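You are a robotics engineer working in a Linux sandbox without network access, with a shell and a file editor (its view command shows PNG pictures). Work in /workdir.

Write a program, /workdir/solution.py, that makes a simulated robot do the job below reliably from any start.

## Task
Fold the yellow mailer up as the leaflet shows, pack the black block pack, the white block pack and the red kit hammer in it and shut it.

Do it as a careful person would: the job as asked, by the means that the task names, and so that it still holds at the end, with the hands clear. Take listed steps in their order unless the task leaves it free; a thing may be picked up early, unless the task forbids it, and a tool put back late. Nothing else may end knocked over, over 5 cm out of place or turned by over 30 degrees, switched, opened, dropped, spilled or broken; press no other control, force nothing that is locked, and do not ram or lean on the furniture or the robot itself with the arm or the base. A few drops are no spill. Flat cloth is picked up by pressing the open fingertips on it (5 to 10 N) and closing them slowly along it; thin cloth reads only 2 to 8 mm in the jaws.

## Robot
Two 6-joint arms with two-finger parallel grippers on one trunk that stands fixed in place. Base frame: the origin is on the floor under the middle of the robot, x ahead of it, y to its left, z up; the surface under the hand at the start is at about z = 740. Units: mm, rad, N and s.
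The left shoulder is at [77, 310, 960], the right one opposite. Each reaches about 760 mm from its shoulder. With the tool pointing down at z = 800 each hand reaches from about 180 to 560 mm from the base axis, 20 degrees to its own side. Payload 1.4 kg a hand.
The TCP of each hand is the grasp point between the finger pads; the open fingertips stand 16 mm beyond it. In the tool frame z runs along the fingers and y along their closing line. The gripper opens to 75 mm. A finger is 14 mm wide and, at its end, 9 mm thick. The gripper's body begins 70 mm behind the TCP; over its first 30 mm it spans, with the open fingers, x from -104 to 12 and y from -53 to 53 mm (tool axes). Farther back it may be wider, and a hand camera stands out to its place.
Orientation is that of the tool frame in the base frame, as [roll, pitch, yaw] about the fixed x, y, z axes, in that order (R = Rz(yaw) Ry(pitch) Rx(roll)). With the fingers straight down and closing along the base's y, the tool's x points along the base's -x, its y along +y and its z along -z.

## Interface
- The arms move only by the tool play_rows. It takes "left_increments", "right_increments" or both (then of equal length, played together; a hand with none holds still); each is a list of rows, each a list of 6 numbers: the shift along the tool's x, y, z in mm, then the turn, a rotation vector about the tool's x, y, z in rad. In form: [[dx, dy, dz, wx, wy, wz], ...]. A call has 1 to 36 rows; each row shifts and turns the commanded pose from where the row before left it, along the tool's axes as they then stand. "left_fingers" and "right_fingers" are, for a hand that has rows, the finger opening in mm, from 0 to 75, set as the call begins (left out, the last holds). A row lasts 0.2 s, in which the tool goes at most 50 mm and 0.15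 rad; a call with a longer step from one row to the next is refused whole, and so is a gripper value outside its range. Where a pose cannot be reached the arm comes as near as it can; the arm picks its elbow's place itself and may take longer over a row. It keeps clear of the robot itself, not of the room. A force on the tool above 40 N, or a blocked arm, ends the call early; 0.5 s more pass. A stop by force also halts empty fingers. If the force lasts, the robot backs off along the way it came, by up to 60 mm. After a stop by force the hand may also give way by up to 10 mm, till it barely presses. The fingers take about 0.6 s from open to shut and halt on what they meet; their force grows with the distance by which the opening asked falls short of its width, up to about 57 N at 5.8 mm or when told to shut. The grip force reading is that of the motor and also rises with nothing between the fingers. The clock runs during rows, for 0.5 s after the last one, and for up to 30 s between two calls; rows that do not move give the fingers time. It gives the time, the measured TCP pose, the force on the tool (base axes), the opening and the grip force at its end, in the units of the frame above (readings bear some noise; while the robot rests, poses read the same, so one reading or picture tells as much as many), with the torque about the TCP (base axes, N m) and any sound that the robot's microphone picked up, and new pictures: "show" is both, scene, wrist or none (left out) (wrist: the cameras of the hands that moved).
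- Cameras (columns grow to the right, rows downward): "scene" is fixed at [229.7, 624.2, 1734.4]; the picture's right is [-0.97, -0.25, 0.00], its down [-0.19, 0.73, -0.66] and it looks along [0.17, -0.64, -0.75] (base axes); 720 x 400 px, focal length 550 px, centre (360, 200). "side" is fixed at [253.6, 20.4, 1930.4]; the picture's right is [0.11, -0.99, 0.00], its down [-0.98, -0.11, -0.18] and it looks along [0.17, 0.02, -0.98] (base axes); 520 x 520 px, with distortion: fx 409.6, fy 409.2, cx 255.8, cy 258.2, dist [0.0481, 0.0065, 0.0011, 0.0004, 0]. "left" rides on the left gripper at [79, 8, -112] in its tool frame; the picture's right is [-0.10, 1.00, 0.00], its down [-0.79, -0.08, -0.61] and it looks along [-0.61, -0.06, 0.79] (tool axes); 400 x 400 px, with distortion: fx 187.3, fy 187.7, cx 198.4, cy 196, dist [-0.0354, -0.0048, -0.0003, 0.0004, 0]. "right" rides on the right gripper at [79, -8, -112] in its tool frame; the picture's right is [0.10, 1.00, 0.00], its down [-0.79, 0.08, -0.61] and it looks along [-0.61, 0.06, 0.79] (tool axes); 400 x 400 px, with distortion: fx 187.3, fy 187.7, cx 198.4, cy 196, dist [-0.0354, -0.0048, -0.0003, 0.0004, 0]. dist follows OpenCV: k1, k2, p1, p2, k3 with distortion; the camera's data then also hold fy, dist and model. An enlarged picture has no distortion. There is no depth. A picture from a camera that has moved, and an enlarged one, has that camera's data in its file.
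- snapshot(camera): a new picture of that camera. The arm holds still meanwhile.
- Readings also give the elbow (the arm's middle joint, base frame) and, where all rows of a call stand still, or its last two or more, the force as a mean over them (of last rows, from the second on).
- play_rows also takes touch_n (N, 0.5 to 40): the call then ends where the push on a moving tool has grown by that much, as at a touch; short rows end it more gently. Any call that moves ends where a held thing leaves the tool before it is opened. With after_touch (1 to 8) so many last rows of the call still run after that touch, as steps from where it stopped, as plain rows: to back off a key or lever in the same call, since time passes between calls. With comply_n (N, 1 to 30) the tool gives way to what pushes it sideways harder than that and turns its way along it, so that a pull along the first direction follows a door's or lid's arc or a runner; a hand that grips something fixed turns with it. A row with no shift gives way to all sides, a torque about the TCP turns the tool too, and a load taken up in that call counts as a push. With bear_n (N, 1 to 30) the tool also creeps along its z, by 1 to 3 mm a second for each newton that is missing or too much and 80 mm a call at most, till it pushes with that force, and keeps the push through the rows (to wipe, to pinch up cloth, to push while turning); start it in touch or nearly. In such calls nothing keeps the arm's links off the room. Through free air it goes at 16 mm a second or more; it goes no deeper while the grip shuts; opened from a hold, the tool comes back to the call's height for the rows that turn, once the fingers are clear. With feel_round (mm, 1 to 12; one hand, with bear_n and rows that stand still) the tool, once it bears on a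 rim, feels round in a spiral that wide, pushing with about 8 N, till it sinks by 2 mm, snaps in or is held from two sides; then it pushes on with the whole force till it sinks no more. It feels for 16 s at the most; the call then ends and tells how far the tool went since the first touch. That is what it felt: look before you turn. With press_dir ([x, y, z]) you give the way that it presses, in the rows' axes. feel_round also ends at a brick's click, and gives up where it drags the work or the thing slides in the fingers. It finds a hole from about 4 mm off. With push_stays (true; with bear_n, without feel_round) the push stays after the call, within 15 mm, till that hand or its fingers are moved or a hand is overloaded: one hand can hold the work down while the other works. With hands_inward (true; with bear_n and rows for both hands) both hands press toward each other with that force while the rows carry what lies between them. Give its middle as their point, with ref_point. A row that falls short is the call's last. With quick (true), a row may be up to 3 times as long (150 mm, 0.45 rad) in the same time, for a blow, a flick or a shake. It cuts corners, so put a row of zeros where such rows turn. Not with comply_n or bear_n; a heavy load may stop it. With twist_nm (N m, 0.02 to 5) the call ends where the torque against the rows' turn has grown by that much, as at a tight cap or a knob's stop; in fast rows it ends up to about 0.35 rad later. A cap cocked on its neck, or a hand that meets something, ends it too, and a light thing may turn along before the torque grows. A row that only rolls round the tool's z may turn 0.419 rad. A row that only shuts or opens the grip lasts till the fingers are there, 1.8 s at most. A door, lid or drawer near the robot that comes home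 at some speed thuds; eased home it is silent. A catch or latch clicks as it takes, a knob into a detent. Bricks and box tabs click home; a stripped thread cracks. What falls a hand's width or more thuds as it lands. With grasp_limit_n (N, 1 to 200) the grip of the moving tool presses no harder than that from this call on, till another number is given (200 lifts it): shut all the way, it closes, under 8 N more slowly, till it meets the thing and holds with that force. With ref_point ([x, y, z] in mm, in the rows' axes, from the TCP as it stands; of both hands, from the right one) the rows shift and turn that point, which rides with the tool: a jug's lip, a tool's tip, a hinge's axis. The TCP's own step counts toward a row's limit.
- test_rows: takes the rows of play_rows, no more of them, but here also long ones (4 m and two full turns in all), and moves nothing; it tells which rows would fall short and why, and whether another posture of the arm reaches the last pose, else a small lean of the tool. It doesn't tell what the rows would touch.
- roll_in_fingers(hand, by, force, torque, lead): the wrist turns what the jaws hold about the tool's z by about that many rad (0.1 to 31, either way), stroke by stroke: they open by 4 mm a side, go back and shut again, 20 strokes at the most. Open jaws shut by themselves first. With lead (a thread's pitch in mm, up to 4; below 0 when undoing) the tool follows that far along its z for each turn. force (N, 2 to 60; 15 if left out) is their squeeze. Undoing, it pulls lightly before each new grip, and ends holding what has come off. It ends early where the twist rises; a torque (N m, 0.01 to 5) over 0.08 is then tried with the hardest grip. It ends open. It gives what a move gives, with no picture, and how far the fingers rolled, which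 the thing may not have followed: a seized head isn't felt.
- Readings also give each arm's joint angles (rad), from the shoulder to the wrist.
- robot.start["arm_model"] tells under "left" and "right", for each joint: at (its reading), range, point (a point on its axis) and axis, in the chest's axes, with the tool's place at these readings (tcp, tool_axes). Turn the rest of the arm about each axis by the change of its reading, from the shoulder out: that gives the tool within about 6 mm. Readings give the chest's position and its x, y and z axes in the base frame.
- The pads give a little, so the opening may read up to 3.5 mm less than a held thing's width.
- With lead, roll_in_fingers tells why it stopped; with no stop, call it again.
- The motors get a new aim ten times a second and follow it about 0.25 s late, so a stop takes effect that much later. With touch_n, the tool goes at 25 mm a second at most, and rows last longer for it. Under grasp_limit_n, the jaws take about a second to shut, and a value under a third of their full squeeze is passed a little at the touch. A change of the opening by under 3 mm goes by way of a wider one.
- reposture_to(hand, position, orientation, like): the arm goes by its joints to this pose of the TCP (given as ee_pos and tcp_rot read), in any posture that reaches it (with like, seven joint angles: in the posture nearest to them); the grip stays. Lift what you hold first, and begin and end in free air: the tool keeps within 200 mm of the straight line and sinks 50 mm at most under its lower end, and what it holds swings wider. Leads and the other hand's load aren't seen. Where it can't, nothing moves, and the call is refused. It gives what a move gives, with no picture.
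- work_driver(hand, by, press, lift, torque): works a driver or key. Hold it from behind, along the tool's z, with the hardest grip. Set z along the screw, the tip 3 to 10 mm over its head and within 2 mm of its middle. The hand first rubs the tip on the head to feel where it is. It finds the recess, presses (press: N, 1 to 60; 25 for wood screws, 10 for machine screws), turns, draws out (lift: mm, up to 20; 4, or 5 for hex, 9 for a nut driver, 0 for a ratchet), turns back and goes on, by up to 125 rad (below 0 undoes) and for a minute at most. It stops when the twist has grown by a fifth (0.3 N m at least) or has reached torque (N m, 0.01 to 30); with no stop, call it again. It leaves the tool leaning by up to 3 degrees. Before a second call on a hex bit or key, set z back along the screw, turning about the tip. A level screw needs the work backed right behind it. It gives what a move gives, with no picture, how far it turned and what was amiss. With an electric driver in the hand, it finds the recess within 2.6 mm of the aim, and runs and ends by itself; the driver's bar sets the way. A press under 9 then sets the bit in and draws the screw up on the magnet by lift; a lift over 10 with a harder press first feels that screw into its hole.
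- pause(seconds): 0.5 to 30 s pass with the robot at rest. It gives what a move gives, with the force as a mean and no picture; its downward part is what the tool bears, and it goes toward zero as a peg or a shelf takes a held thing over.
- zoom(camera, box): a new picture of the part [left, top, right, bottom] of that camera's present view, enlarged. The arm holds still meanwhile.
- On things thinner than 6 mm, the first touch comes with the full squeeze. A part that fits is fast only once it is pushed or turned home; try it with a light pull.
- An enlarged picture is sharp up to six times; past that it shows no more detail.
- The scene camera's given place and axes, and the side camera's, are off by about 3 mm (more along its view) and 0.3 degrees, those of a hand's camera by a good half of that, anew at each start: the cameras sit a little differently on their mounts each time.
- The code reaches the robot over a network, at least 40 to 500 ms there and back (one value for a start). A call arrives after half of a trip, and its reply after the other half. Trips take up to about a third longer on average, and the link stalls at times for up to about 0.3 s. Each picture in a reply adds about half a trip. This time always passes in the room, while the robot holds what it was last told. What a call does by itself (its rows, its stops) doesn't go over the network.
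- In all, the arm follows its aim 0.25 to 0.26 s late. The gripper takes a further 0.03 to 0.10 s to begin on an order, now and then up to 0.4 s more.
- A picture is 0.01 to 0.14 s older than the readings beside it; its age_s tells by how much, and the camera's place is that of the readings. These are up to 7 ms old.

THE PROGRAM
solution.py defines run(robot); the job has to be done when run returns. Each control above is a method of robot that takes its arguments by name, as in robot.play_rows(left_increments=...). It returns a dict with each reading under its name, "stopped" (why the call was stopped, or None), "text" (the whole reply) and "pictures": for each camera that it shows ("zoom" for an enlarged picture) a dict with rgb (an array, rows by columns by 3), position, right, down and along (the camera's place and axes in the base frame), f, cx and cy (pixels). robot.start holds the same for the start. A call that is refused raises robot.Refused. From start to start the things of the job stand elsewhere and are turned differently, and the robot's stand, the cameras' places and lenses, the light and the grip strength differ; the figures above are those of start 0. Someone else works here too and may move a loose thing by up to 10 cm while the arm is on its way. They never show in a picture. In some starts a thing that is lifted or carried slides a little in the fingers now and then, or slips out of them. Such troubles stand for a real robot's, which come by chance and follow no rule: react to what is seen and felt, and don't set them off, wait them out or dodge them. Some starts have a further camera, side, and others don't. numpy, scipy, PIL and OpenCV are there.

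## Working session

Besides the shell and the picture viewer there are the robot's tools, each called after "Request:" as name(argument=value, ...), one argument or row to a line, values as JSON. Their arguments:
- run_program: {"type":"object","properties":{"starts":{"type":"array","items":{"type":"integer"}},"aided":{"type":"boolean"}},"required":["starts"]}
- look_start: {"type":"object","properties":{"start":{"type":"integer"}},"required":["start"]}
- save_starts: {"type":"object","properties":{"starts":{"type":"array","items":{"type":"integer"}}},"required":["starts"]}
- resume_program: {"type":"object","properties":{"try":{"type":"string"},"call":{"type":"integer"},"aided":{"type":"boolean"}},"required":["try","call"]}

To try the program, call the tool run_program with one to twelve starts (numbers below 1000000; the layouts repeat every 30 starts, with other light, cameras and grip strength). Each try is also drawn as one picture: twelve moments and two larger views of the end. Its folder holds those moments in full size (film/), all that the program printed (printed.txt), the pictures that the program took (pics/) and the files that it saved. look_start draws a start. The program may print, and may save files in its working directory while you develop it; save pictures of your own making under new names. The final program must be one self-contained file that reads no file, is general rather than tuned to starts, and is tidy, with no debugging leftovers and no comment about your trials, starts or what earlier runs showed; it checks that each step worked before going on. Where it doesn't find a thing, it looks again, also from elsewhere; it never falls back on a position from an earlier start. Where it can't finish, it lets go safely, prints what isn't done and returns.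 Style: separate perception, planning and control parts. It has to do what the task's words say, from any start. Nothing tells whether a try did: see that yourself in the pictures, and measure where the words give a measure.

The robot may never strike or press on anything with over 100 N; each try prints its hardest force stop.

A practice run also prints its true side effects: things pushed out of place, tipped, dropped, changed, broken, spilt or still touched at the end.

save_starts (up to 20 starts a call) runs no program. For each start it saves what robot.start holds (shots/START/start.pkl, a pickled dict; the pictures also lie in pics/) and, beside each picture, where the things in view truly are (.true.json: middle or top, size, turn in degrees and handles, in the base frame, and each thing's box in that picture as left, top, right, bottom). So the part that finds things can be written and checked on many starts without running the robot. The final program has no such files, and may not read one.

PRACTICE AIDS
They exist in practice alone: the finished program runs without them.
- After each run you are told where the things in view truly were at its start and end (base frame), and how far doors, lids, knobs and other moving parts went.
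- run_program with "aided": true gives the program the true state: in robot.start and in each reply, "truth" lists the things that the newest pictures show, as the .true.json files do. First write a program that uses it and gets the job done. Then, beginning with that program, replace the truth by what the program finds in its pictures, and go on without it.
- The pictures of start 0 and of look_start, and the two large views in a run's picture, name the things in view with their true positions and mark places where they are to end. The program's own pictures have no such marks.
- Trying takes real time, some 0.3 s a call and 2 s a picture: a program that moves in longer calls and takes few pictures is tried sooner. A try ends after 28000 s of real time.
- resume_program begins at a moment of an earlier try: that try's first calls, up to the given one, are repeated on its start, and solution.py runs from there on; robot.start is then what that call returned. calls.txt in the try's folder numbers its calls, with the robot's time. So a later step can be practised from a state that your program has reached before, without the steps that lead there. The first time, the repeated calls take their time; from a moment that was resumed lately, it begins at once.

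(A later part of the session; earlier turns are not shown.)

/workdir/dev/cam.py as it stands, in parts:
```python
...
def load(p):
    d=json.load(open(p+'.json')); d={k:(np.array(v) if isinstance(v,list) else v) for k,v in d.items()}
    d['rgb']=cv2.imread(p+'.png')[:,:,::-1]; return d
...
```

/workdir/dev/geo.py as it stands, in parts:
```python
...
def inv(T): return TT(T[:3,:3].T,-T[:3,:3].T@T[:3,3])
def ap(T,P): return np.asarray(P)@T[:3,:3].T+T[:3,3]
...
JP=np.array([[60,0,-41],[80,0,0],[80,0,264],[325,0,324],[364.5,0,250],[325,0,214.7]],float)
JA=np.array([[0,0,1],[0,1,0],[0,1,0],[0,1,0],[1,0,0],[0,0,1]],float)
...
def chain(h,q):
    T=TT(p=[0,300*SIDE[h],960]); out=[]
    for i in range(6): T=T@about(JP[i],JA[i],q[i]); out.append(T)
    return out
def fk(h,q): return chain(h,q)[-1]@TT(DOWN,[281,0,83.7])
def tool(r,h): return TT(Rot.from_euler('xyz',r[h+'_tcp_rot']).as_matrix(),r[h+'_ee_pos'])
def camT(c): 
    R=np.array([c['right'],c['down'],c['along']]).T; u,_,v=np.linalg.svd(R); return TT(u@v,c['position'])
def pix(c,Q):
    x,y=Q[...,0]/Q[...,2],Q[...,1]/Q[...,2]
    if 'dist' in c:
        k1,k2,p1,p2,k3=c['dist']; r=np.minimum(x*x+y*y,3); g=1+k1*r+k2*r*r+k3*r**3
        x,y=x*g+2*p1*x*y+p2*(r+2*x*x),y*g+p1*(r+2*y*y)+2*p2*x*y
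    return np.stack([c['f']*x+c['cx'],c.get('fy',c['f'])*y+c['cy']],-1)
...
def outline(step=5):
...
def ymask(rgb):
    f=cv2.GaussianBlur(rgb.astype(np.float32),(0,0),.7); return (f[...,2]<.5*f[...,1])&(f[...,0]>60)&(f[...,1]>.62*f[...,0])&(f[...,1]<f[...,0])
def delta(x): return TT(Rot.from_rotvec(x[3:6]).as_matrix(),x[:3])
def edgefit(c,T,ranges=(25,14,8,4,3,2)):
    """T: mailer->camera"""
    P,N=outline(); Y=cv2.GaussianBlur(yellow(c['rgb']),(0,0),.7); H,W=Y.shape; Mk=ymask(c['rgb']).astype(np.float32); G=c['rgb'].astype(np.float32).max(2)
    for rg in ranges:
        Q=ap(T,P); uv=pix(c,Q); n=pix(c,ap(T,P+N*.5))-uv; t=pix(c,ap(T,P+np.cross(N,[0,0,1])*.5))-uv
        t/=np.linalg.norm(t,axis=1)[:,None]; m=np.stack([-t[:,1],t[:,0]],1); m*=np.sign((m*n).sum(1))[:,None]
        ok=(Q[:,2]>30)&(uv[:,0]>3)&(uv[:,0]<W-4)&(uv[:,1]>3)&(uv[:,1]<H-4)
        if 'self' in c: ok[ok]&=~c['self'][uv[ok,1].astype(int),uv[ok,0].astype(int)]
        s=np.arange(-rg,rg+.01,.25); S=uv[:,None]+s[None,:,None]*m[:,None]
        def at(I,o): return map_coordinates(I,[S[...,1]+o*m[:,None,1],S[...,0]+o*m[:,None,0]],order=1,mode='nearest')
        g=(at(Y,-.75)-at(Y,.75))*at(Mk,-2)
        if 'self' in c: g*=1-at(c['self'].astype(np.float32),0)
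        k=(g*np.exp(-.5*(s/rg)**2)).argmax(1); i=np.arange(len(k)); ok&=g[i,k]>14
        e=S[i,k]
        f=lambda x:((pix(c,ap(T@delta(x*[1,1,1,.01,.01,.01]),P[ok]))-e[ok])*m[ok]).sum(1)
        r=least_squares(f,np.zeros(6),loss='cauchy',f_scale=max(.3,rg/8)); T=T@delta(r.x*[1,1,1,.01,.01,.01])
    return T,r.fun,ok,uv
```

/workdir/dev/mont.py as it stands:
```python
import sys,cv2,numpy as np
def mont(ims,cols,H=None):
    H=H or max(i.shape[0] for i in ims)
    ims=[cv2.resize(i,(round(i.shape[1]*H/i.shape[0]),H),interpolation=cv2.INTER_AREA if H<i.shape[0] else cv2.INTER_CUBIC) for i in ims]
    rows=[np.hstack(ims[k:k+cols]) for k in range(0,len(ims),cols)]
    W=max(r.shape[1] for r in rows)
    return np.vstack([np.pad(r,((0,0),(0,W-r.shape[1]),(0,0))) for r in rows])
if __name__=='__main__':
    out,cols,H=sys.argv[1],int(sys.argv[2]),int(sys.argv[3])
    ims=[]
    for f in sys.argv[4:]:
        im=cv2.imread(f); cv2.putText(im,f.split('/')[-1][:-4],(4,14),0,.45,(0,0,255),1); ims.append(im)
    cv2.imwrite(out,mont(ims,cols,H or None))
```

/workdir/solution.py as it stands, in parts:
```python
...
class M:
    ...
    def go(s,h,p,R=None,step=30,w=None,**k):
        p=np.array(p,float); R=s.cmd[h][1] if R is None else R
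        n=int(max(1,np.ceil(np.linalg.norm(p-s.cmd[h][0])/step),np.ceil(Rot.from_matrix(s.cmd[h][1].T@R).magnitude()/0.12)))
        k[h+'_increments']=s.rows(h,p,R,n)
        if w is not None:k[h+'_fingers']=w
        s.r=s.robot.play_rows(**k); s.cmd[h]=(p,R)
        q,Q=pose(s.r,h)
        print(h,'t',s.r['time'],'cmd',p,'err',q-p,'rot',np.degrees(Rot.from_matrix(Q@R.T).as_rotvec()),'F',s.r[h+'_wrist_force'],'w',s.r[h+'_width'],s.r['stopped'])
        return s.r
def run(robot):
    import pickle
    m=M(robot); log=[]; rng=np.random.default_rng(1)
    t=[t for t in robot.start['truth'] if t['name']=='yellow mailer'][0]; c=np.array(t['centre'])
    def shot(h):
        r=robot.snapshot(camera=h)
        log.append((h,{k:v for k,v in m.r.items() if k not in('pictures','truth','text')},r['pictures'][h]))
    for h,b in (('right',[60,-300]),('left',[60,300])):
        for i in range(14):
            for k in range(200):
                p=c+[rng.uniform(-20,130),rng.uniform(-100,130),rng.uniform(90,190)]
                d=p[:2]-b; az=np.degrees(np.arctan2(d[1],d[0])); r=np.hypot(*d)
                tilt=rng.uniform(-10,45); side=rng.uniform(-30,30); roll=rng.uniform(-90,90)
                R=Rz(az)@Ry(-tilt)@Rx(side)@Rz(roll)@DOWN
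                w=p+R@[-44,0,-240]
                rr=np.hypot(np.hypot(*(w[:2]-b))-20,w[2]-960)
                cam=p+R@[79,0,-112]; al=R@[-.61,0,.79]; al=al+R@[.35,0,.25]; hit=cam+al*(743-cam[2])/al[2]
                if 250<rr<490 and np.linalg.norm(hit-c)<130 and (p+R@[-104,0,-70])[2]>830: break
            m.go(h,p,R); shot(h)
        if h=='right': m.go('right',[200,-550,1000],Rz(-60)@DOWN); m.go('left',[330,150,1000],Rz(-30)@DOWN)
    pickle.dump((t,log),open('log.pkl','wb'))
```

View /workdir/pics/m.png

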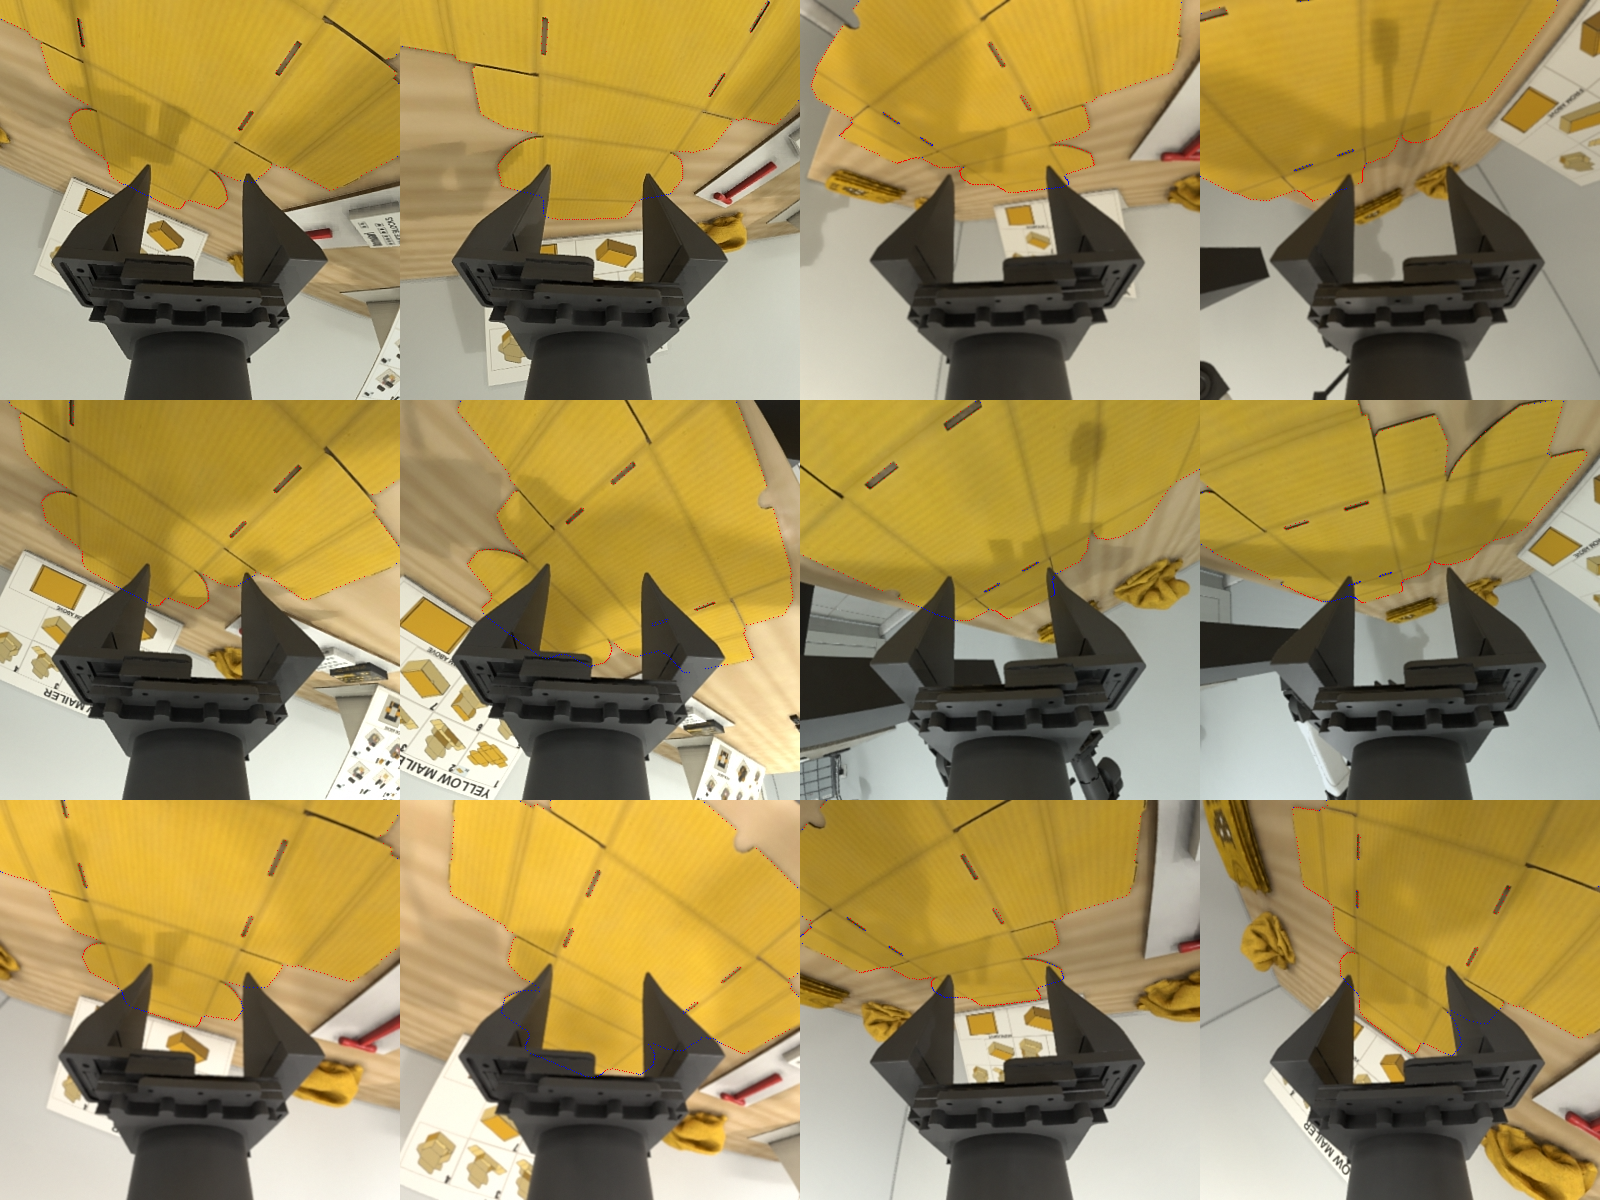

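```bash
cd /workdir; python3 - <<'E'
s=open('dev/geo.py').read()
s=s.replace("""        e=S[i,k]
""","""        for _ in range(6):
            k=np.clip(k,1,len(s)-2); k=k+(g[i,k+1]>g[i,k])*1-(g[i,k-1]>g[i,k])*1
        k=np.clip(k,1,len(s)-2); w=np.maximum(g-.6*g[i,k][:,None],0)*(abs(s[None]-s[k][:,None])<1.6)
        e=uv+m*((w*s).sum(1)/(w.sum(1)+1e-9))[:,None]
""")
open('dev/geo.py','w').write(s)
E
python3 dev/calib1.py >/dev/null
cat > dev/calib2.py <<'E'
import sys,pickle; sys.path.insert(0,'/workdir/dev')
from geo import *
out=pickle.load(open('dev/calib1.pkl','rb'))
COM=np.array([[70,0,-20],[80,0,132],[200,0,320],[345,0,290],[325,0,230],[320,0,170]]);MASS=np.array([.1,1.2,1,.45,.4,.6])
def grav(h,q):
    C=chain(h,q); t=np.zeros(6)
    for j in range(6):
        p=ap(C[j],JP[j]);a=C[j][:3,:3]@JA[j]
        for k in range(j,6): t[j]+=a@np.cross(ap(C[k],COM[k])-p,[0,0,-9.81*MASS[k]])/1000
    return t
for s,L in out.items():
  for h in('right','left'):
    D=[l for l in L if l[0]==h and l[4]>100]; G=[grav(h,l[1]) for l in D]
    print(s,h,len(D),'px',np.median([l[5] for l in D]).round(2))
    for mode in (0,1,2):
        def f(x):
            r=[]
            for l,g in zip(D,G):
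                dq=np.radians(x[:6]+(x[12:18]*g if mode>0 else 0)+(x[18:24]*np.tanh(g/.03) if mode>1 else 0))
                T=fk(h,l[1]+dq)@inv(fk(h,l[1])); T=T@l[2]@delta(x[6:12]*[1,1,1,.01745,.01745,.01745])
                d=inv(T)@l[3]; r+=list(d[:3,3])+list(3*np.degrees(Rot.from_matrix(d[:3,:3]).as_rotvec()))
            return np.r_[r,x[:6]*.1,x[6:9]*.3,x[9:12]*[2,2,2],x[12:]*.3]
        r=least_squares(f,np.zeros(24)); e=r.fun[:6*len(D)].reshape(-1,6)
        print('  ',mode,'rms',np.sqrt((e**2).mean(0))/[1,1,1,3,3,3],'dq',r.x[:6],'cam',r.x[6:12],r.x[13:18] if mode else '',r.x[19:] if mode>1 else '')
E
python3 dev/calib2.py
```

```text
0 right 14 px 0.11
   0 rms [0.97 1.5  0.68 0.26 0.18 0.11] dq [ 0.28 -0.16  0.26  0.28 -0.57  4.23] cam [-0.93  0.88 -0.94 -0.16  0.03 -0.03]  
   1 rms [0.6  1.12 0.67 0.22 0.22 0.09] dq [ 0.28 -0.26 -0.15  0.2  -0.63  4.24] cam [-0.91  1.08 -0.49 -0.22 -0.05 -0.03] [ 0.02  0.05  0.92 -1.01  0.51] 
   2 rms [0.5  0.95 0.65 0.25 0.19 0.08] dq [ 0.3  -0.21 -0.25  0.29 -0.68  4.22] cam [-0.84  0.98 -0.28 -0.2  -0.06 -0.03] [ 0.01  0.06  0.46 -2.7   0.  ] [-0.02 -0.03  0.2   0.29  0.23]
0 left 14 px 0.13
   0 rms [0.79 0.9  1.34 0.26 0.19 0.17] dq [-0.59 -0.26  1.37 -2.36  0.22 -1.54] cam [ 0.8   0.18 -2.67 -0.07 -0.04  0.  ]  
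   1 rms [0.63 0.85 1.24 0.23 0.15 0.16] dq [-0.59 -2.24  0.33 -2.31  0.2  -1.53] cam [ 1.08  0.27 -0.74 -0.04 -0.    0.  ] [ 0.14  0.26 -0.1   0.79  0.74] 
   2 rms [0.61 0.85 1.25 0.23 0.16 0.15] dq [-0.58 -2.01  0.46 -2.08  0.2  -1.55] cam [ 1.    0.26 -0.67 -0.04 -0.03  0.  ] [ 0.14  0.22 -0.07  0.19 -0.01] [-0.22  0.05 -0.23  0.1   0.15]
6 right 14 px 0.12
   0 rms [0.89 1.3  0.6  0.17 0.19 0.09] dq [-1.03  0.44 -0.67  1.76  1.45  1.81] cam [-0.22  1.86 -0.82  0.01  0.06 -0.03]  
   1 rms [0.86 1.13 0.64 0.16 0.21 0.1 ] dq [-1.03  0.36 -0.31  1.57  1.38  1.82] cam [-0.37  2.17 -0.62 -0.07  0.01 -0.04] [ 0.01 -0.08  0.77 -0.28  0.21] 
   2 rms [0.79 1.1  0.63 0.18 0.19 0.1 ] dq [-1.03  0.33 -0.18  1.58  1.35  1.82] cam [-0.39  2.2  -0.51 -0.08 -0.01 -0.04] [ 0.01 -0.11  0.75 -1.34  0.  ] [ 0.04 -0.02  0.05  0.2   0.09]
6 left 14 px 0.13
   0 rms [1.54 1.33 0.78 0.26 0.31 0.17] dq [ 1.31  1.84 -1.14  2.4  -0.97 -0.27] cam [ 1.75 -1.4  -0.12  0.12  0.04  0.  ]  
   1 rms [1.48 0.96 0.65 0.27 0.32 0.19] dq [ 1.33  0.89 -5.47  2.1  -0.96 -0.28] cam [ 2.01 -1.58  1.75  0.14 -0.01  0.01] [0.07 0.81 0.84 0.49 1.16] 
   2 rms [1.46 0.98 0.64 0.27 0.32 0.18] dq [ 1.33  0.79 -4.92  1.9  -0.96 -0.33] cam [ 2.08 -1.62  1.78  0.15  0.    0.01] [ 0.07  0.81  0.82 -0.08  0.01] [ 0.09 -0.55  0.21  0.08  0.32]
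10 right 14 px 0.16
   0 rms [2.17 3.2  1.29 0.34 0.18 0.15] dq [-2.02  2.03 -3.37  4.24  3.41 -1.33] cam [-0.02 -0.48 -1.22 -0.23  0.12 -0.02]  
   1 rms [1.52 2.19 1.34 0.36 0.39 0.12] dq [-2.    3.18 -2.96  4.06  3.37 -1.32] cam [ 0.25 -0.5  -1.07 -0.2  -0.05 -0.  ] [-0.09 -0.18  1.57 -1.98 -0.09] 
   2 rms [1.5  2.09 1.31 0.41 0.35 0.13] dq [-2.    2.82 -2.48  4.01  3.29 -1.32] cam [ 0.26 -0.43 -0.97 -0.24 -0.05 -0.01] [-0.09 -0.22  1.5  -4.17  0.03] [ 0.31 -0.28  0.09  0.38 -0.05]
10 left 14 px 0.14
   0 rms [3.45 5.86 2.64 0.85 0.55 0.17] dq [ 0.18  1.45 -2.59  4.42  2.01 -0.48] cam [ 1.82  1.6   4.33 -0.37  0.21  0.01]  
   1 rms [3.02 5.5  2.66 0.76 0.54 0.17] dq [ 0.21  5.92  0.48  2.8   1.78 -0.52] cam [ 2.1   1.27  3.48 -0.47  0.1   0.01] [-0.34 -0.7   2.51  2.08  0.14] 
   2 rms [3.02 5.5  2.66 0.76 0.54 0.17] dq [ 0.21  5.32  0.44  2.52  1.77 -0.52] cam [ 2.07  1.28  3.53 -0.48  0.09  0.01] [-0.34 -0.7   2.52  1.73  0.03] [0.59 0.05 0.28 0.06 0.02]
```

```bash
cd /workdir; cat > dev/calib3.py <<'E'
import sys,pickle; sys.path.insert(0,'/workdir/dev')
from geo import *
out=pickle.load(open('dev/calib1.pkl','rb'))
for s,h in((10,'right'),(10,'left')):
  for l in out[s]:
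    if l[0]!=h: continue
    rd,true=l[2],l[3]; d=inv(rd)@true; w=true@inv(rd)
    print(s,h,l[4],'%.2f'%l[5],'wdp',(true[:3,3]-rd[:3,3]).round(1),'wrot',np.degrees(Rot.from_matrix(w[:3,:3]).as_rotvec()).round(1),'tdp',d[:3,3].round(1),'rot',np.degrees(Rot.from_matrix(d[:3,:3]).as_rotvec()).round(1),'q',np.round(np.degrees(l[1])))
for s,L in out.items():
  for h in('right','left'):
    D=[l for l in L if l[0]==h and l[4]>100]
    for mode in (0,1):
        def f(x):
            r=[]
            for l in D:
                dq=np.radians(x[:6])
                T=fk(h,l[1]+dq)@inv(fk(h,l[1])); T=T@l[2]@delta(x[6:12]*[1,1,1,.01745,.01745,.01745])
                if mode==1: T[:3,3]=l[2][:3,3]+(T[:3,3]-l[2][:3,3])
                T[:3,3]+=x[12:15]*mode
                d=inv(T)@l[3]; r+=list(d[:3,3])+list(3*np.degrees(Rot.from_matrix(d[:3,:3]).as_rotvec()))
            return np.r_[r,x[:6]*.01,x[6:9]*.01,x[9:12]*[2,2,2],x[12:]*.01]
        r=least_squares(f,np.zeros(15)); e=r.fun[:6*len(D)].reshape(-1,6)
        print(s,h,mode,'rms',np.sqrt((e**2).mean(0))/[1,1,1,3,3,3],'dq',r.x[:6],'cam',r.x[6:12],r.x[12:] if mode else '')
E
python3 dev/calib3.py
```

```text
10 right 213 0.15 wdp [ -1.  -10.2  -2.6] wrot [ 1.7  4.1 -2.7] tdp [ 2.9 -9.2  4.4] rot [-1.   4.6  2. ] q [ 30.  40. -12. -41. -23. -24.]
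10 right 222 0.17 wdp [-2.5 -3.9 -1.2] wrot [ 2.8  4.4 -3.2] tdp [3.7 2.9 1. ] rot [-4.1 -2.9  3.4] q [ 16.  26.   1. -31.  -2.  80.]
10 right 140 0.18 wdp [ 3.2 -5.6  5.3] wrot [ 1.7  4.4 -3.6] tdp [ 4.6 -3.1 -6.3] rot [-4.3 -1.6  3.8] q [ 20.  39. -14. -19.   8.  62.]
10 right 221 0.18 wdp [-3.1 -3.9 -2.1] wrot [ 3.3  4.1 -2.1] tdp [5.3 0.5 0.9] rot [-4.7  0.3  3.2] q [ 12.  32. -11. -39.  -0.  42.]
10 right 222 0.17 wdp [-1.   0.2  6.2] wrot [ 4.7  2.9 -1.7] tdp [-0.3  3.1 -5.5] rot [-1.7  3.2  4.5] q [-12.  20.  18. -62.  26. -26.]
10 right 212 0.15 wdp [-1.7 -7.5  0.6] wrot [ 2.7  4.1 -1.7] tdp [ 2.1 -6.4 -3.7] rot [-2.   2.7  3.9] q [ 15.  18.  23. -70.  12.  -7.]
10 right 194 0.15 wdp [-0.4 -4.1  4.8] wrot [ 4.3  3.1 -2.7] tdp [-0.9 -3.1 -5.5] rot [-3.4  2.6  4.2] q [ -0.  44. -22. -35.  11.  -4.]
10 right 156 0.17 wdp [-2.1 -1.6  1.3] wrot [ 3.   3.7 -3.1] tdp [ 2.4 -1.  -1.3] rot [-3.8  3.1  2.8] q [ 13.  32.   2. -39. -11.   8.]
10 right 179 0.20 wdp [-0.2 -7.3 -1.3] wrot [ 2.6  3.5 -2.2] tdp [-5.1 -4.7  2.7] rot [2.2 3.8 2.2] q [ 15.  39.  -6. -50. -17. -67.]
10 right 171 0.12 wdp [ -0.5  -6.4 -10. ] wrot [ 2.   4.6 -1.1] tdp [5.8 7.  7.6] rot [-4.5 -1.5  2.1] q [ 25.  15.  41. -90. -14.  76.]
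10 right 179 0.16 wdp [  1.  -10.6  -2.7] wrot [ 1.7  4.5 -3. ] tdp [10.4  1.1  3.5] rot [-4.4 -1.9  3. ] q [ 27.  47. -28. -25.  -7.  72.]
10 right 171 0.16 wdp [ 2.5 -5.6  8.7] wrot [ 3.4  3.7 -2.4] tdp [-3.6  0.9 -9.9] rot [-2.3  2.6  4.4] q [  2.  43.  -4. -49.  31. -23.]
10 right 200 0.15 wdp [-0.1 -8.8 -0.5] wrot [ 2.1  4.1 -2.6] tdp [ 2.9 -8.3  0.8] rot [-2.5  3.7  2.9] q [ 25.  42. -10. -46.  -8.  -7.]
10 right 256 0.14 wdp [-1.4 -1.7  5.1] wrot [ 3.7  3.7 -2.8] tdp [ 0.5  0.3 -5.5] rot [-4.   0.8  4.3] q [  3.  28.   3. -40.  18.  24.]
10 left 227 0.19 wdp [ 3.2 11.7 -9.4] wrot [4.3 1.  1. ] tdp [ 6.  13.2  5. ] rot [-3.6  2.7  0.5] q [-44.  39. -14. -58.   1.  19.]
10 left 173 0.12 wdp [  5.6  12.  -14.2] wrot [4.  0.7 1.1] tdp [ 13.9 -12.6   4.9] rot [ 3.4  2.5 -0.3] q [-53.  56. -34. -61. -10. -85.]
10 left 167 0.13 wdp [  5.2  12.6 -13.8] wrot [4.2 0.5 0.8] tdp [ 15.4 -10.5   5.4] rot [3.  3.  0.4] q [-56.  59. -38. -59.  -3. -73.]
10 left 231 0.15 wdp [  2.4  10.2 -12. ] wrot [3.9 0.7 0.8] tdp [15.  -0.1  5.6] rot [0.2 3.9 0.8] q [-50.  47. -14. -72.   3. -33.]
10 left 197 0.14 wdp [  2.    8.7 -13.2] wrot [3.7 1.  1.1] tdp [15.1 -1.   5.2] rot [0.3 4.  0.2] q [-47.  54. -29. -70.  -5. -35.]
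10 left 270 0.15 wdp [  2.1  10.1 -11.1] wrot [4.3 0.9 0.7] tdp [13.8  4.2  4.6] rot [-0.6  4.4 -0.1] q [-44.  47. -18. -61. -12. -27.]
10 left 259 0.15 wdp [ 4.4 13.  -8.6] wrot [4.  0.4 1. ] tdp [15.8  0.6  3.1] rot [ 0.8  4.  -0.3] q [-47.  54. -37. -43.  -8. -50.]
10 left 217 0.19 wdp [  1.6   4.5 -14.3] wrot [4.7 2.  0.5] tdp [-2.6 12.6  7.9] rot [-5.   0.4 -1.1] q [-36.  52. -29. -56. -27.  55.]
10 left 172 0.11 wdp [13.4  1.9  9.9] wrot [ 1.2 -1.2  1.3] tdp [ 3.7 15.9 -4. ] rot [-0.9  1.9 -0. ] q [-47.  59. -39. -58.  -4. -61.]
10 left 191 0.14 wdp [  5.1  12.2 -15.2] wrot [4.2 1.1 1.3] tdp [19.7  2.8  3.2] rot [ 0.3  4.5 -1. ] q [-48.  47. -12. -75. -20. -36.]
10 left 257 0.13 wdp [  2.5   9.4 -13.9] wrot [3.8 1.4 1.1] tdp [16.2 -1.7  4.9] rot [ 1.   4.  -0.4] q [-44.  39.   1. -83. -12. -43.]
10 left 252 0.17 wdp [  1.2   6.7 -14.8] wrot [4.2 1.4 1.1] tdp [12.1  9.1  5.9] rot [-2.7  3.7 -0.5] q [-42.  52. -29. -67. -18.   5.]
10 left 212 0.13 wdp [  1.1   5.7 -13.9] wrot [4.3 1.9 0.8] tdp [-0.1 12.4  8.5] rot [-4.8  0.2  0. ] q [-37.  52. -20. -69.  -9.  58.]
10 left 264 0.16 wdp [  2.1   9.  -11.1] wrot [4.2 1.5 1. ] tdp [10.2  9.5  3.8] rot [-2.2  3.9 -1. ] q [-37.  52. -29. -54. -22.  -7.]
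0 right 0 rms [0.96 1.5  0.68 0.25 0.18 0.11] dq [ 0.28 -0.15  0.26  0.27 -0.57  4.26] cam [-0.95  0.92 -1.   -0.17  0.03 -0.  ] 
0 right 1 rms [0.35 1.09 0.75 0.23 0.2  0.12] dq [ 0.11 -0.56  1.82 -0.76 -0.56  4.43] cam [-1.14  1.27 -2.19 -0.16 -0.06  0.  ] [4.17 1.86 2.83]
0 left 0 rms [0.78 0.9  1.34 0.26 0.19 0.17] dq [-0.59 -0.21  1.34 -2.38  0.22 -1.53] cam [ 0.79  0.19 -2.94 -0.06 -0.04  0.  ] 
0 left 1 rms [0.82 0.72 0.9  0.22 0.19 0.13] dq [ 0.51  0.7  -0.05 -1.88 -0.29 -2.39] cam [ 0.93 -0.05 -2.45  0.1  -0.04  0.01] [-10.24  -2.95   1.38]
6 right 0 rms [0.89 1.3  0.6  0.17 0.19 0.09] dq [-1.03  0.45 -0.66  1.74  1.45  1.85] cam [-0.23  1.93 -0.89  0.    0.06  0.  ] 
6 right 1 rms [0.6  0.88 0.64 0.17 0.11 0.11] dq [-0.52 -0.05  1.15  0.55  1.36  1.38] cam [-0.91  2.18 -3.22  0.04 -0.07  0.  ] [ 6.09 -1.14  2.16]
6 left 0 rms [1.54 1.33 0.78 0.26 0.31 0.17] dq [ 1.31  1.85 -1.15  2.41 -0.97 -0.3 ] cam [ 1.77 -1.44 -0.13  0.12  0.04 -0.02] 
6 left 1 rms [0.93 0.75 0.93 0.15 0.16 0.19] dq [-0.1   0.88  1.4   0.91 -0.53  0.92] cam [ 1.55 -0.56  0.89 -0.16  0.01 -0.01] [12.73  3.12  4.56]
10 right 0 rms [2.17 3.2  1.29 0.34 0.18 0.15] dq [-2.02  2.04 -3.37  4.24  3.41 -1.34] cam [-0.02 -0.49 -1.29 -0.23  0.12 -0.03] 
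10 right 1 rms [0.92 1.11 0.79 0.19 0.2  0.15] dq [-2.01 -0.17  1.    2.55  3.48 -1.28] cam [-0.36 -0.29 -4.41 -0.1  -0.18 -0.  ] [14.    2.71  0.57]
10 left 0 rms [3.47 5.85 2.64 0.85 0.55 0.17] dq [ 0.2   1.31 -2.47  4.45  2.   -0.46] cam [ 1.77  1.62  5.07 -0.37  0.2   0.03] 
10 left 1 rms [2.34 4.93 2.82 0.74 0.43 0.22] dq [-2.43 -5.18  4.26  4.38  3.25  1.65] cam [ 0.3   1.95 -5.03 -0.57 -0.04  0.04] [ 34.65  -3.45 -29.41]
```

```bash
cd /workdir
cat > dev/p0_geometry.py <<'E'
import cv2
import numpy as np
from scipy.ndimage import map_coordinates
from scipy.optimize import least_squares
from scipy.spatial.transform import Rotation

# ---------------------------------------------------------------- geometry

HANDS = ("left", "right")
SIGN = {"left": 1, "right": -1}
DOWN = np.diag([-1.0, 1.0, -1.0])
UP = np.array([0.0, 0.0, 1.0])


def unit(v):
    v = np.asarray(v, float)
    return v / np.linalg.norm(v)


def turn(axis, degrees):
    """Rotation matrix about an axis."""
    return cv2.Rodrigues(unit(axis) * np.radians(degrees))[0]


def rot_x(degrees):
    return turn((1, 0, 0), degrees)


def rot_y(degrees):
    return turn((0, 1, 0), degrees)


def rot_z(degrees):
    return turn((0, 0, 1), degrees)


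def rotvec(matrix):
    return Rotation.from_matrix(matrix[:3, :3]).as_rotvec()


def frame(rotation=np.eye(3), origin=(0, 0, 0)):
    pose = np.eye(4)
    pose[:3, :3] = rotation
    pose[:3, 3] = origin
    return pose


def inverse(pose):
    return frame(pose[:3, :3].T, -pose[:3, :3].T @ pose[:3, 3])


def apply(pose, points):
    return np.asarray(points, float) @ pose[:3, :3].T + pose[:3, 3]


def hinge(point, axis, degrees):
    """Rigid turn about a line."""
    rotation = turn(axis, degrees)
    return frame(rotation, np.asarray(point, float) - rotation @ point)


def nudge(values):
    """Small pose change from a shift (mm) and a rotation vector (degrees)."""
    return frame(cv2.Rodrigues(np.radians(np.array(values[3:6], float)))[0], values[:3])


def blend(a, b, share):
    step = cv2.Rodrigues(rotvec(a[:3, :3].T @ b[:3, :3]) * share)[0]
    return frame(a[:3, :3] @ step, a[:3, 3] + share * (b[:3, 3] - a[:3, 3]))


def gap(a, b):
    """Distance (mm) and angle (degrees) between two poses."""
    cosine = (np.trace(a[:3, :3].T @ b[:3, :3]) - 1) / 2
    return np.linalg.norm(a[:3, 3] - b[:3, 3]), np.degrees(np.arccos(np.clip(cosine, -1, 1)))


def heading(pose):
    return np.degrees(np.arctan2(pose[1, 0], pose[0, 0]))


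def wrap(degrees):
    return (degrees + 180) % 360 - 180


# ---------------------------------------------------------------- arm model

JOINT_POINTS = np.array([[60, 0, -41], [80, 0, 0], [80, 0, 264], [325, 0, 324], [364.5, 0, 250], [325, 0, 214.7]])
JOINT_AXES = np.array([[0, 0, 1], [0, 1, 0], [0, 1, 0], [0, 1, 0], [1, 0, 0], [0, 0, 1]], float)
JOINT_LOW = np.array([-148, -88, -88, -178, -88, -118.0])
JOINT_HIGH = np.array([148, 118, 85, -2, 88, 118.0])
TIP = frame(origin=(0, 0, 16))
TIP_AT_REST = frame(DOWN, (281, 0, 83.7)) @ TIP


def read_joints(reply, hand):
    """Joint angles in degrees, counted alike for both arms from the model's rest posture."""
    angles = np.degrees(reply[hand + "_joint angles"])[[0, 1, 3, 4, 5, 6]] - [0, 0, 90, 90, 90, 0]
    return angles * [-SIGN[hand], 1, 1, 1, SIGN[hand], SIGN[hand]]


def read_tip(reply, hand):
    """Pose of the fingertips' middle as the motors give it."""
    rotation = Rotation.from_euler("xyz", reply[hand + "_tcp_rot"]).as_matrix()
    return frame(rotation, reply[hand + "_ee_pos"]) @ TIP


def link_frames(hand, joints):
    pose, frames = frame(origin=(0, 300 * SIGN[hand], 960)), []
    for point, axis, angle in zip(JOINT_POINTS, JOINT_AXES, joints):
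        pose = pose @ hinge(point, axis, angle)
        frames.append(pose)
    return frames


def forward(hand, joints):
    return link_frames(hand, joints)[-1] @ TIP_AT_REST


def solve_joints(hand, tip):
    """Closed-form joint angles for a fingertip pose, and by how many mm the arm has reach to spare."""
    wrist = apply(tip, (-44, 0, -182.3)) - (60, 300 * SIGN[hand], 960)
    base = np.degrees(np.arctan2(wrist[1], wrist[0]))
    r = rot_z(-base) @ tip[:3, :3] @ DOWN
    pitch = np.arctan2(r[0, 2], r[2, 2])
    yaw = -np.arcsin(np.clip(r[1, 2], -1, 1))
    roll = np.arctan2(r[1, 0], r[1, 1])
    out = np.hypot(wrist[0], wrist[1]) - 20 + 74 * np.sin(pitch)
    up = wrist[2] + 74 * np.cos(pitch)
    upper, lower, span = 264.0, np.hypot(245, 60), np.hypot(out, up)
    bend = np.arccos(np.clip((span ** 2 - upper ** 2 - lower ** 2) / (2 * upper * lower), -1, 1))
    shoulder = np.arctan2(out, up) - np.arctan2(lower * np.sin(bend), upper + lower * np.cos(bend))
    elbow = bend - np.arctan2(245, 60)
    joints = np.degrees([np.radians(base), shoulder, elbow, pitch - shoulder - elbow, yaw, roll])
    return joints, upper + lower - span


def reach_margin(hand, tip):
    """Room left to the nearest joint limit (degrees) or to the stretched arm (mm)."""
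    joints, spare = solve_joints(hand, tip)
    return min(spare, np.min(joints - JOINT_LOW), np.min(JOINT_HIGH - joints))


class ArmErrors:
    """Where the fingertips truly are for given motor angles: joint offsets and a shift of the base."""

    def __init__(self, hand):
        self.hand = hand
        self.values = np.zeros(15)

    def true_tip(self, joints, values=None):
        values = self.values if values is None else values
        return frame(origin=values[6:9]) @ forward(self.hand, joints + values[:6])

    def true_camera(self, joints, mount, values=None):
        values = self.values if values is None else values
        return self.true_tip(joints, values) @ nudge(values[9:15]) @ mount

    def motor_tip(self, tip):
        """The pose to command so that the fingertips truly come to `tip`."""
        joints, spare = solve_joints(self.hand, frame(origin=-self.values[6:9]) @ tip)
        return forward(self.hand, joints - self.values[:6])

    def fit(self, views):
        """views: (joints, camera mount on the hand, camera pose measured against the blank)."""
        prior = np.r_[np.full(6, 2.5), np.full(3, 10.0), np.full(3, 1.2), np.full(3, 0.2)]

        def residuals(values):
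            rows = []
            for joints, mount, seen in views:
                error = inverse(self.true_camera(joints, mount, values) @ inverse(mount)) @ seen @ inverse(mount)
                rows += [*error[:3, 3], *(4 * np.degrees(rotvec(error)))]
            return np.r_[rows, values / prior]

        fit = least_squares(residuals, self.values, loss="soft_l1", f_scale=2.0)
        self.values = fit.x
        return np.linalg.norm(fit.fun[:-15].reshape(-1, 6)[:, :3], axis=1)

E
cat > dev/x_exp.py <<'E'
# ---------------------------------------------------------------- dev harness
import pickle,sys,os
sys.path.insert(0,'/workdir/dev')
import geo
np.set_printoptions(precision=1,suppress=True,linewidth=200)
LOG=open('log.txt','w')
def log(*a): print(*a,file=LOG,flush=True)
def aim(az,tilt,roll=0): return rot_z(az)@rot_y(-tilt)@rot_z(roll)@DOWN
def axes(z,x):
    z=unit(z); y=unit(np.cross(z,x)); return np.array([np.cross(y,z),y,z]).T
class Dev:
    def __init__(s,robot):
        s.robot=robot; s.r=robot.start; s.n=0
        s.cmd={h:read_tip(s.r,h) for h in HANDS}; s.err={h:ArmErrors(h) for h in HANDS}; s.goal={h:s.cmd[h].copy() for h in HANDS}
    def save(s,name):
        pickle.dump({k:v for k,v in s.__dict__.items() if k not in('robot','err')}|{'ev':{h:s.err[h].values for h in HANDS}},open(name+'.pkl','wb')); print('saved',name,'at call',s.n)
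    def load(s,path):
        d=pickle.load(open('/workdir/runs/'+path+'.pkl','rb')); s.__dict__.update(d)
        for h in HANDS: s.err[h].values=d['ev'][h]
    def call(s,name,**k):
        s.n+=1; r=getattr(s.robot,name)(**k)
        if 'time' in r: s.r=r
        if 'truth' in r: s.truth={t['name']:t for t in r['truth']}
        return r
    def tip(s,h): return s.err[h].true_tip(read_joints(s.r,h))
    def angles(s):
        m=s.truth.get('yellow mailer')
        return (str([m['centre'],m['yaw'],m['tilt']]).replace('.0','') if m else '')+' '+' '.join(''.join(w[0] for w in n.split()[2:])+'=%d'%t['now'] for n,t in s.truth.items() if 'now' in t and abs(t['now'])>=1)
    def move(s,step=30,rot=6,note='',**k):
        paths={h:k.pop(h) for h in HANDS if h in k}; seq={}
        for h,P in paths.items():
            P=P if isinstance(P,list) else [P]; L=[]; a=s.goal[h]
            for b in P:
                b=s.M@b; d,g=gap(a,b); n=int(max(1,np.ceil(d/step),np.ceil(g/rot)))
                L+=[blend(a,b,(i+1)/n) for i in range(n)]; a=b
            mg=min(reach_margin(h,T) for T in L)
            if mg<2: print('MARGIN',note,h,mg,solve_joints(h,min(L,key=lambda T:reach_margin(h,T))))
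            s.goal[h]=a; seq[h]=[s.err[h].motor_tip(T) for T in L]
        n=max(map(len,seq.values()))
        for i in range(0,n,36):
            kk=dict(k)
            for h,L in seq.items():
                L=L+[L[-1]]*(n-len(L)); rows=[]
                for T in L[i:i+36]:
                    d=TIP@inverse(s.cmd[h])@T@inverse(TIP); rows.append([float(x) for x in (*d[:3,3],*rotvec(d))]); s.cmd[h]=T
                kk[h+'_increments']=rows
            s.call('play_rows',**kk)
        for h in paths:
            t=apply(inverse(s.M),s.tip(h)[:3,3]); g=apply(inverse(s.M),s.goal[h][:3,3])
            log(s.n,note,h[0],'goal',g,'err',t-g,'F',np.array(s.r[h+'_wrist_force'])@s.M[:3,:3],'w',s.r[h+'_width'],s.r['stopped'] or '','|',s.angles(),*[l for l in s.r['text'].split('\n') if 'sound' in l or 'hear' in l])
        return s.r
    def zoom(s,cam,p,size):
        c=s.robot.start['pictures'].get(cam) if False else s.cams[cam]
        q=apply(inverse(geo.camT(c)),apply(s.M,p)); uv=geo.pix(c,q); r=size/2*c['f']/q[2]; H,W=c['rgb'].shape[:2]; rx=r*W/H
        return s.call('zoom',camera=cam,box=[int(max(0,uv[0]-rx)),int(max(0,uv[1]-r)),int(min(W,uv[0]+rx)),int(min(H,uv[1]+r))])['pictures']['zoom']
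    def look(s,p=(0,0,30),size=330):
        for cam in('scene','side'): s.zoom(cam,p,size)
    def calibrate(s):
        s.cams={c:s.r['pictures'][c] for c in('scene','side')}
        t=[t for t in s.r['truth'] if t['name']=='yellow mailer'][0]; s.M=frame(rot_z(t['yaw']+90),[*t['centre'][:2],740])
        sm={}
        for h in('right','left'):
            b=np.array([60,300*SIGN[h]]); views=[]; shots=[]
            for (u,v,z,tilt,side,roll) in [(90,0,150,10,0,0),(70,60,120,25,20,50),(70,-60,120,25,-20,-50),(100,0,100,35,0,0),(40,-50,130,10,20,-60),(40,50,130,10,-20,60)]:
                p=apply(s.M,(u,v+(60 if h=='left' else 0),z)); d=p[:2]-b; az=np.degrees(np.arctan2(d[1],d[0]))
                while True:
                    T=frame(rot_z(az)@rot_y(-tilt)@rot_x(side)@rot_z(roll)@DOWN,p)
                    if reach_margin(h,T)>15 or tilt>60: break
                    tilt+=3
                s.move(**{h:inverse(s.M)@T}); c=s.call('snapshot',camera=h)['pictures'][h]; shots.append((s.r,c))
            mx=np.max([c['rgb'].max(2) for r,c in shots],0); mask=cv2.dilate((mx<110).astype(np.uint8),np.ones((9,9)))>0
            for r,c in shots:
                c['self']=mask; T0=inverse(geo.camT(c))@s.M; best=None; P,N=geo.outline(); Mk=cv2.GaussianBlur(geo.ymask(c['rgb']).astype(np.float32),(0,0),2)
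                for a in range(-9,10):
                  for bb in range(-9,10):
                   for g in (-3,0,3):
                    T=frame(rot_x(a)@rot_y(bb)@rot_z(g))@T0
                    i=geo.pix(c,apply(T,P-N*5));o=geo.pix(c,apply(T,P+N*5))
                    sc=(map_coordinates(Mk,i.T[::-1],order=1,mode='nearest')-map_coordinates(Mk,o.T[::-1],order=1,mode='nearest')).sum()
                    if best is None or sc>best[0]: best=(sc,T)
                T,res,ok,uv=geo.edgefit(c,best[1],(12,8,6,4,3,2,2))
                views.append((read_joints(r,h),inverse(read_tip(r,h))@geo.camT(c),s.M@inverse(T)))
            print(h,s.err[h].fit(views),s.err[h].values)
            s.goal[h]=s.err[h].true_tip(solve_joints(h,s.cmd[h])[0])
            s.move(**{h:inverse(s.M)@frame(aim(-20*-SIGN[h]*0,10),[330,-450 if h=='right' else 200,960])})
E
cat > dev/mk.sh <<'E'
#!/bin/bash
cd /workdir; cat dev/p0_geometry.py dev/x_exp.py - > solution.py
E
chmod +x dev/mk.sh; dev/mk.sh <<'E'
def run(robot):
    d=Dev(robot); d.calibrate(); d.save('cal')
    I=inverse(d.M)
    for k,(R,w) in enumerate([(axes((0,1,0),(-1,0,0)),0),(axes((0,1,0),(0,0,-1)),0),(axes((0,1,0),(0,0,-1)),75)]):
        R=rot_z(-35)@R
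        T=frame(R,(480,0,1000)); d.move(right=I@T,right_fingers=w); d.move(right=I@T)
        c=d.zoom('side',apply(I@T,(-20,0,-100)),300)
        pickle.dump((c,d.tip('right'),read_joints(d.r,'right')),open(f'g{k}.pkl','wb'))
E
```

```text
(no output)
```

Request:
run_program(
  starts=[0],
  aided=true,
)

```text
start 0: the program ran to its end; ended at 75 s after 35 calls; force stops 0; side effects: none; picture: runs/005_start0/film.png
truly, at the start (base frame, mm): yellow mailer middle [382.0, -214.0, 741.0], turned -98.0 degrees; black block pack middle [414.0, 159.0, 756.0], turned -121.0 degrees; yellow mailer inside top [386.0, -214.0, 743.0], turned -98.0 degrees; white block pack middle [490.0, 122.0, 756.0], turned -118.0 degrees; red kit hammer middle [605.0, 65.0, 756.0], turned -26.0 degrees; black two-by-six brick middle [374.0, 441.0, 746.0], turned -91.0 degrees; black two-by-six brick middle [324.0, 438.0, 746.0], turned 92.0 degrees; yellow two-by-two brick middle [423.0, 453.0, 746.0], turned 95.0 degrees; white base plate middle [380.0, 579.0, 742.0], turned -88.0 degrees; black two-by-four brick middle [426.0, 395.0, 746.0], turned 86.0 degrees; yellow mailer front wall middle [282.0, -200.0, 741.0], turned to 0.0 degrees (shut 90.0, open 0.0); black two-by-four brick middle [374.0, 364.0, 746.0], turned 88.0 degrees; black two-by-four brick middle [324.0, 362.0, 746.0], turned -90.0 degrees; yellow mailer left front ear middle [302.0, -66.0, 741.0], turned to -0.0 degrees (shut 90.0, open 0.0); yellow mailer left outer wall middle [403.0, -71.0, 741.0], turned to 0.0 degrees (shut 90.0, open 0.0); black two-by-four brick middle [420.0, 329.0, 746.0], turned -88.0 degrees
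truly, at the end (base frame, mm): yellow mailer middle [382.0, -214.0, 741.0], turned -98.0 degrees; black block pack middle [414.0, 159.0, 756.0], turned -121.0 degrees; yellow mailer inside top [386.0, -214.0, 743.0], turned -98.0 degrees; white block pack middle [490.0, 122.0, 756.0], turned -118.0 degrees; red kit hammer middle [605.0, 65.0, 756.0], turned -26.0 degrees; yellow mailer left inner wall middle [414.0, 5.0, 741.0], turned to 0.0 degrees (shut 90.0, open 0.0); yellow mailer left wall top middle [408.0, -33.0, 741.0], turned to 0.0 degrees (shut 90.0, open 0.0); yellow mailer left back ear middle [501.0, -94.0, 741.0], turned to 0.0 degrees (shut 90.0, open 0.0); yellow mailer left outer wall middle [403.0, -71.0, 741.0], turned to 0.0 degrees (shut 90.0, open 0.0); order board middle [526.0, 104.0, 744.0], turned -116.0 degrees; black two-by-four brick middle [420.0, 329.0, 746.0], turned -88.0 degrees; black two-by-four brick middle [324.0, 362.0, 746.0], turned -90.0 degrees; black two-by-four brick middle [374.0, 364.0, 746.0], turned 88.0 degrees; yellow mailer left lid wing middle [601.0, -120.0, 741.0], turned to 0.0 degrees (shut 90.0, open 0.0); yellow mailer left front ear middle [302.0, -66.0, 741.0], turned to -0.0 degrees (shut 90.0, open 0.0); black two-by-four brick middle [426.0, 395.0, 746.0], turned 86.0 degrees
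truly, parts that move: yellow mailer front wall turns from 90 (shut) to 0 (open) degrees: 0 at the start, 0 to 0 on the way, 0 at the end; yellow mailer left front ear turns from 90 (shut) to 0 (open) degrees: -0 at the start, -0 to -0 on the way, -0 at the end; yellow mailer left outer wall turns from 90 (shut) to 0 (open) degrees: 0 at the start, 0 to 0 on the way, 0 at the end; yellow mailer back wall turns from 90 (shut) to 0 (open) degrees: -0 at the start, -0 to -0 on the way, -0 at the end; yellow mailer lid turns from 90 (shut) to 0 (open) degrees: -0 at the start, -0 to -0 on the way, -0 at the end; yellow mailer right back ear turns from 90 (shut) to 0 (open) degrees: 0 at the start, 0 to 0 on the way, 0 at the end; yellow mailer left back ear turns from 90 (shut) to 0 (open) degrees: 0 at the start, 0 to 0 on the way, 0 at the end; yellow mailer right outer wall turns from 90 (shut) to 0 (open) degrees: 0 at the start, 0 to 0 on the way, 0 at the end
right [0.7 0.9 0.7 1.  0.8 1.5] [ 0.2 -0.2  1.2 -0.6 -0.5  4.3  2.1  0.5  4.2  0.4  1.2 -0.7 -0.1  0.1 -0. ]
MARGIN  left -23.403127377325404 (array([-52.4,  72.4, -76.2, -18.3,   4.5,   3.1]), np.float64(-23.403127377325404))
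left [ 2.2  2.5  1.1  1.6  3.5 13. ] [-0.9 -2.1  3.  -2.   0.4 -1.2  0.8 -0.3 -8.   0.8  1.9  0.5 -0.1  0.1 -0. ]
saved cal at call 26
```

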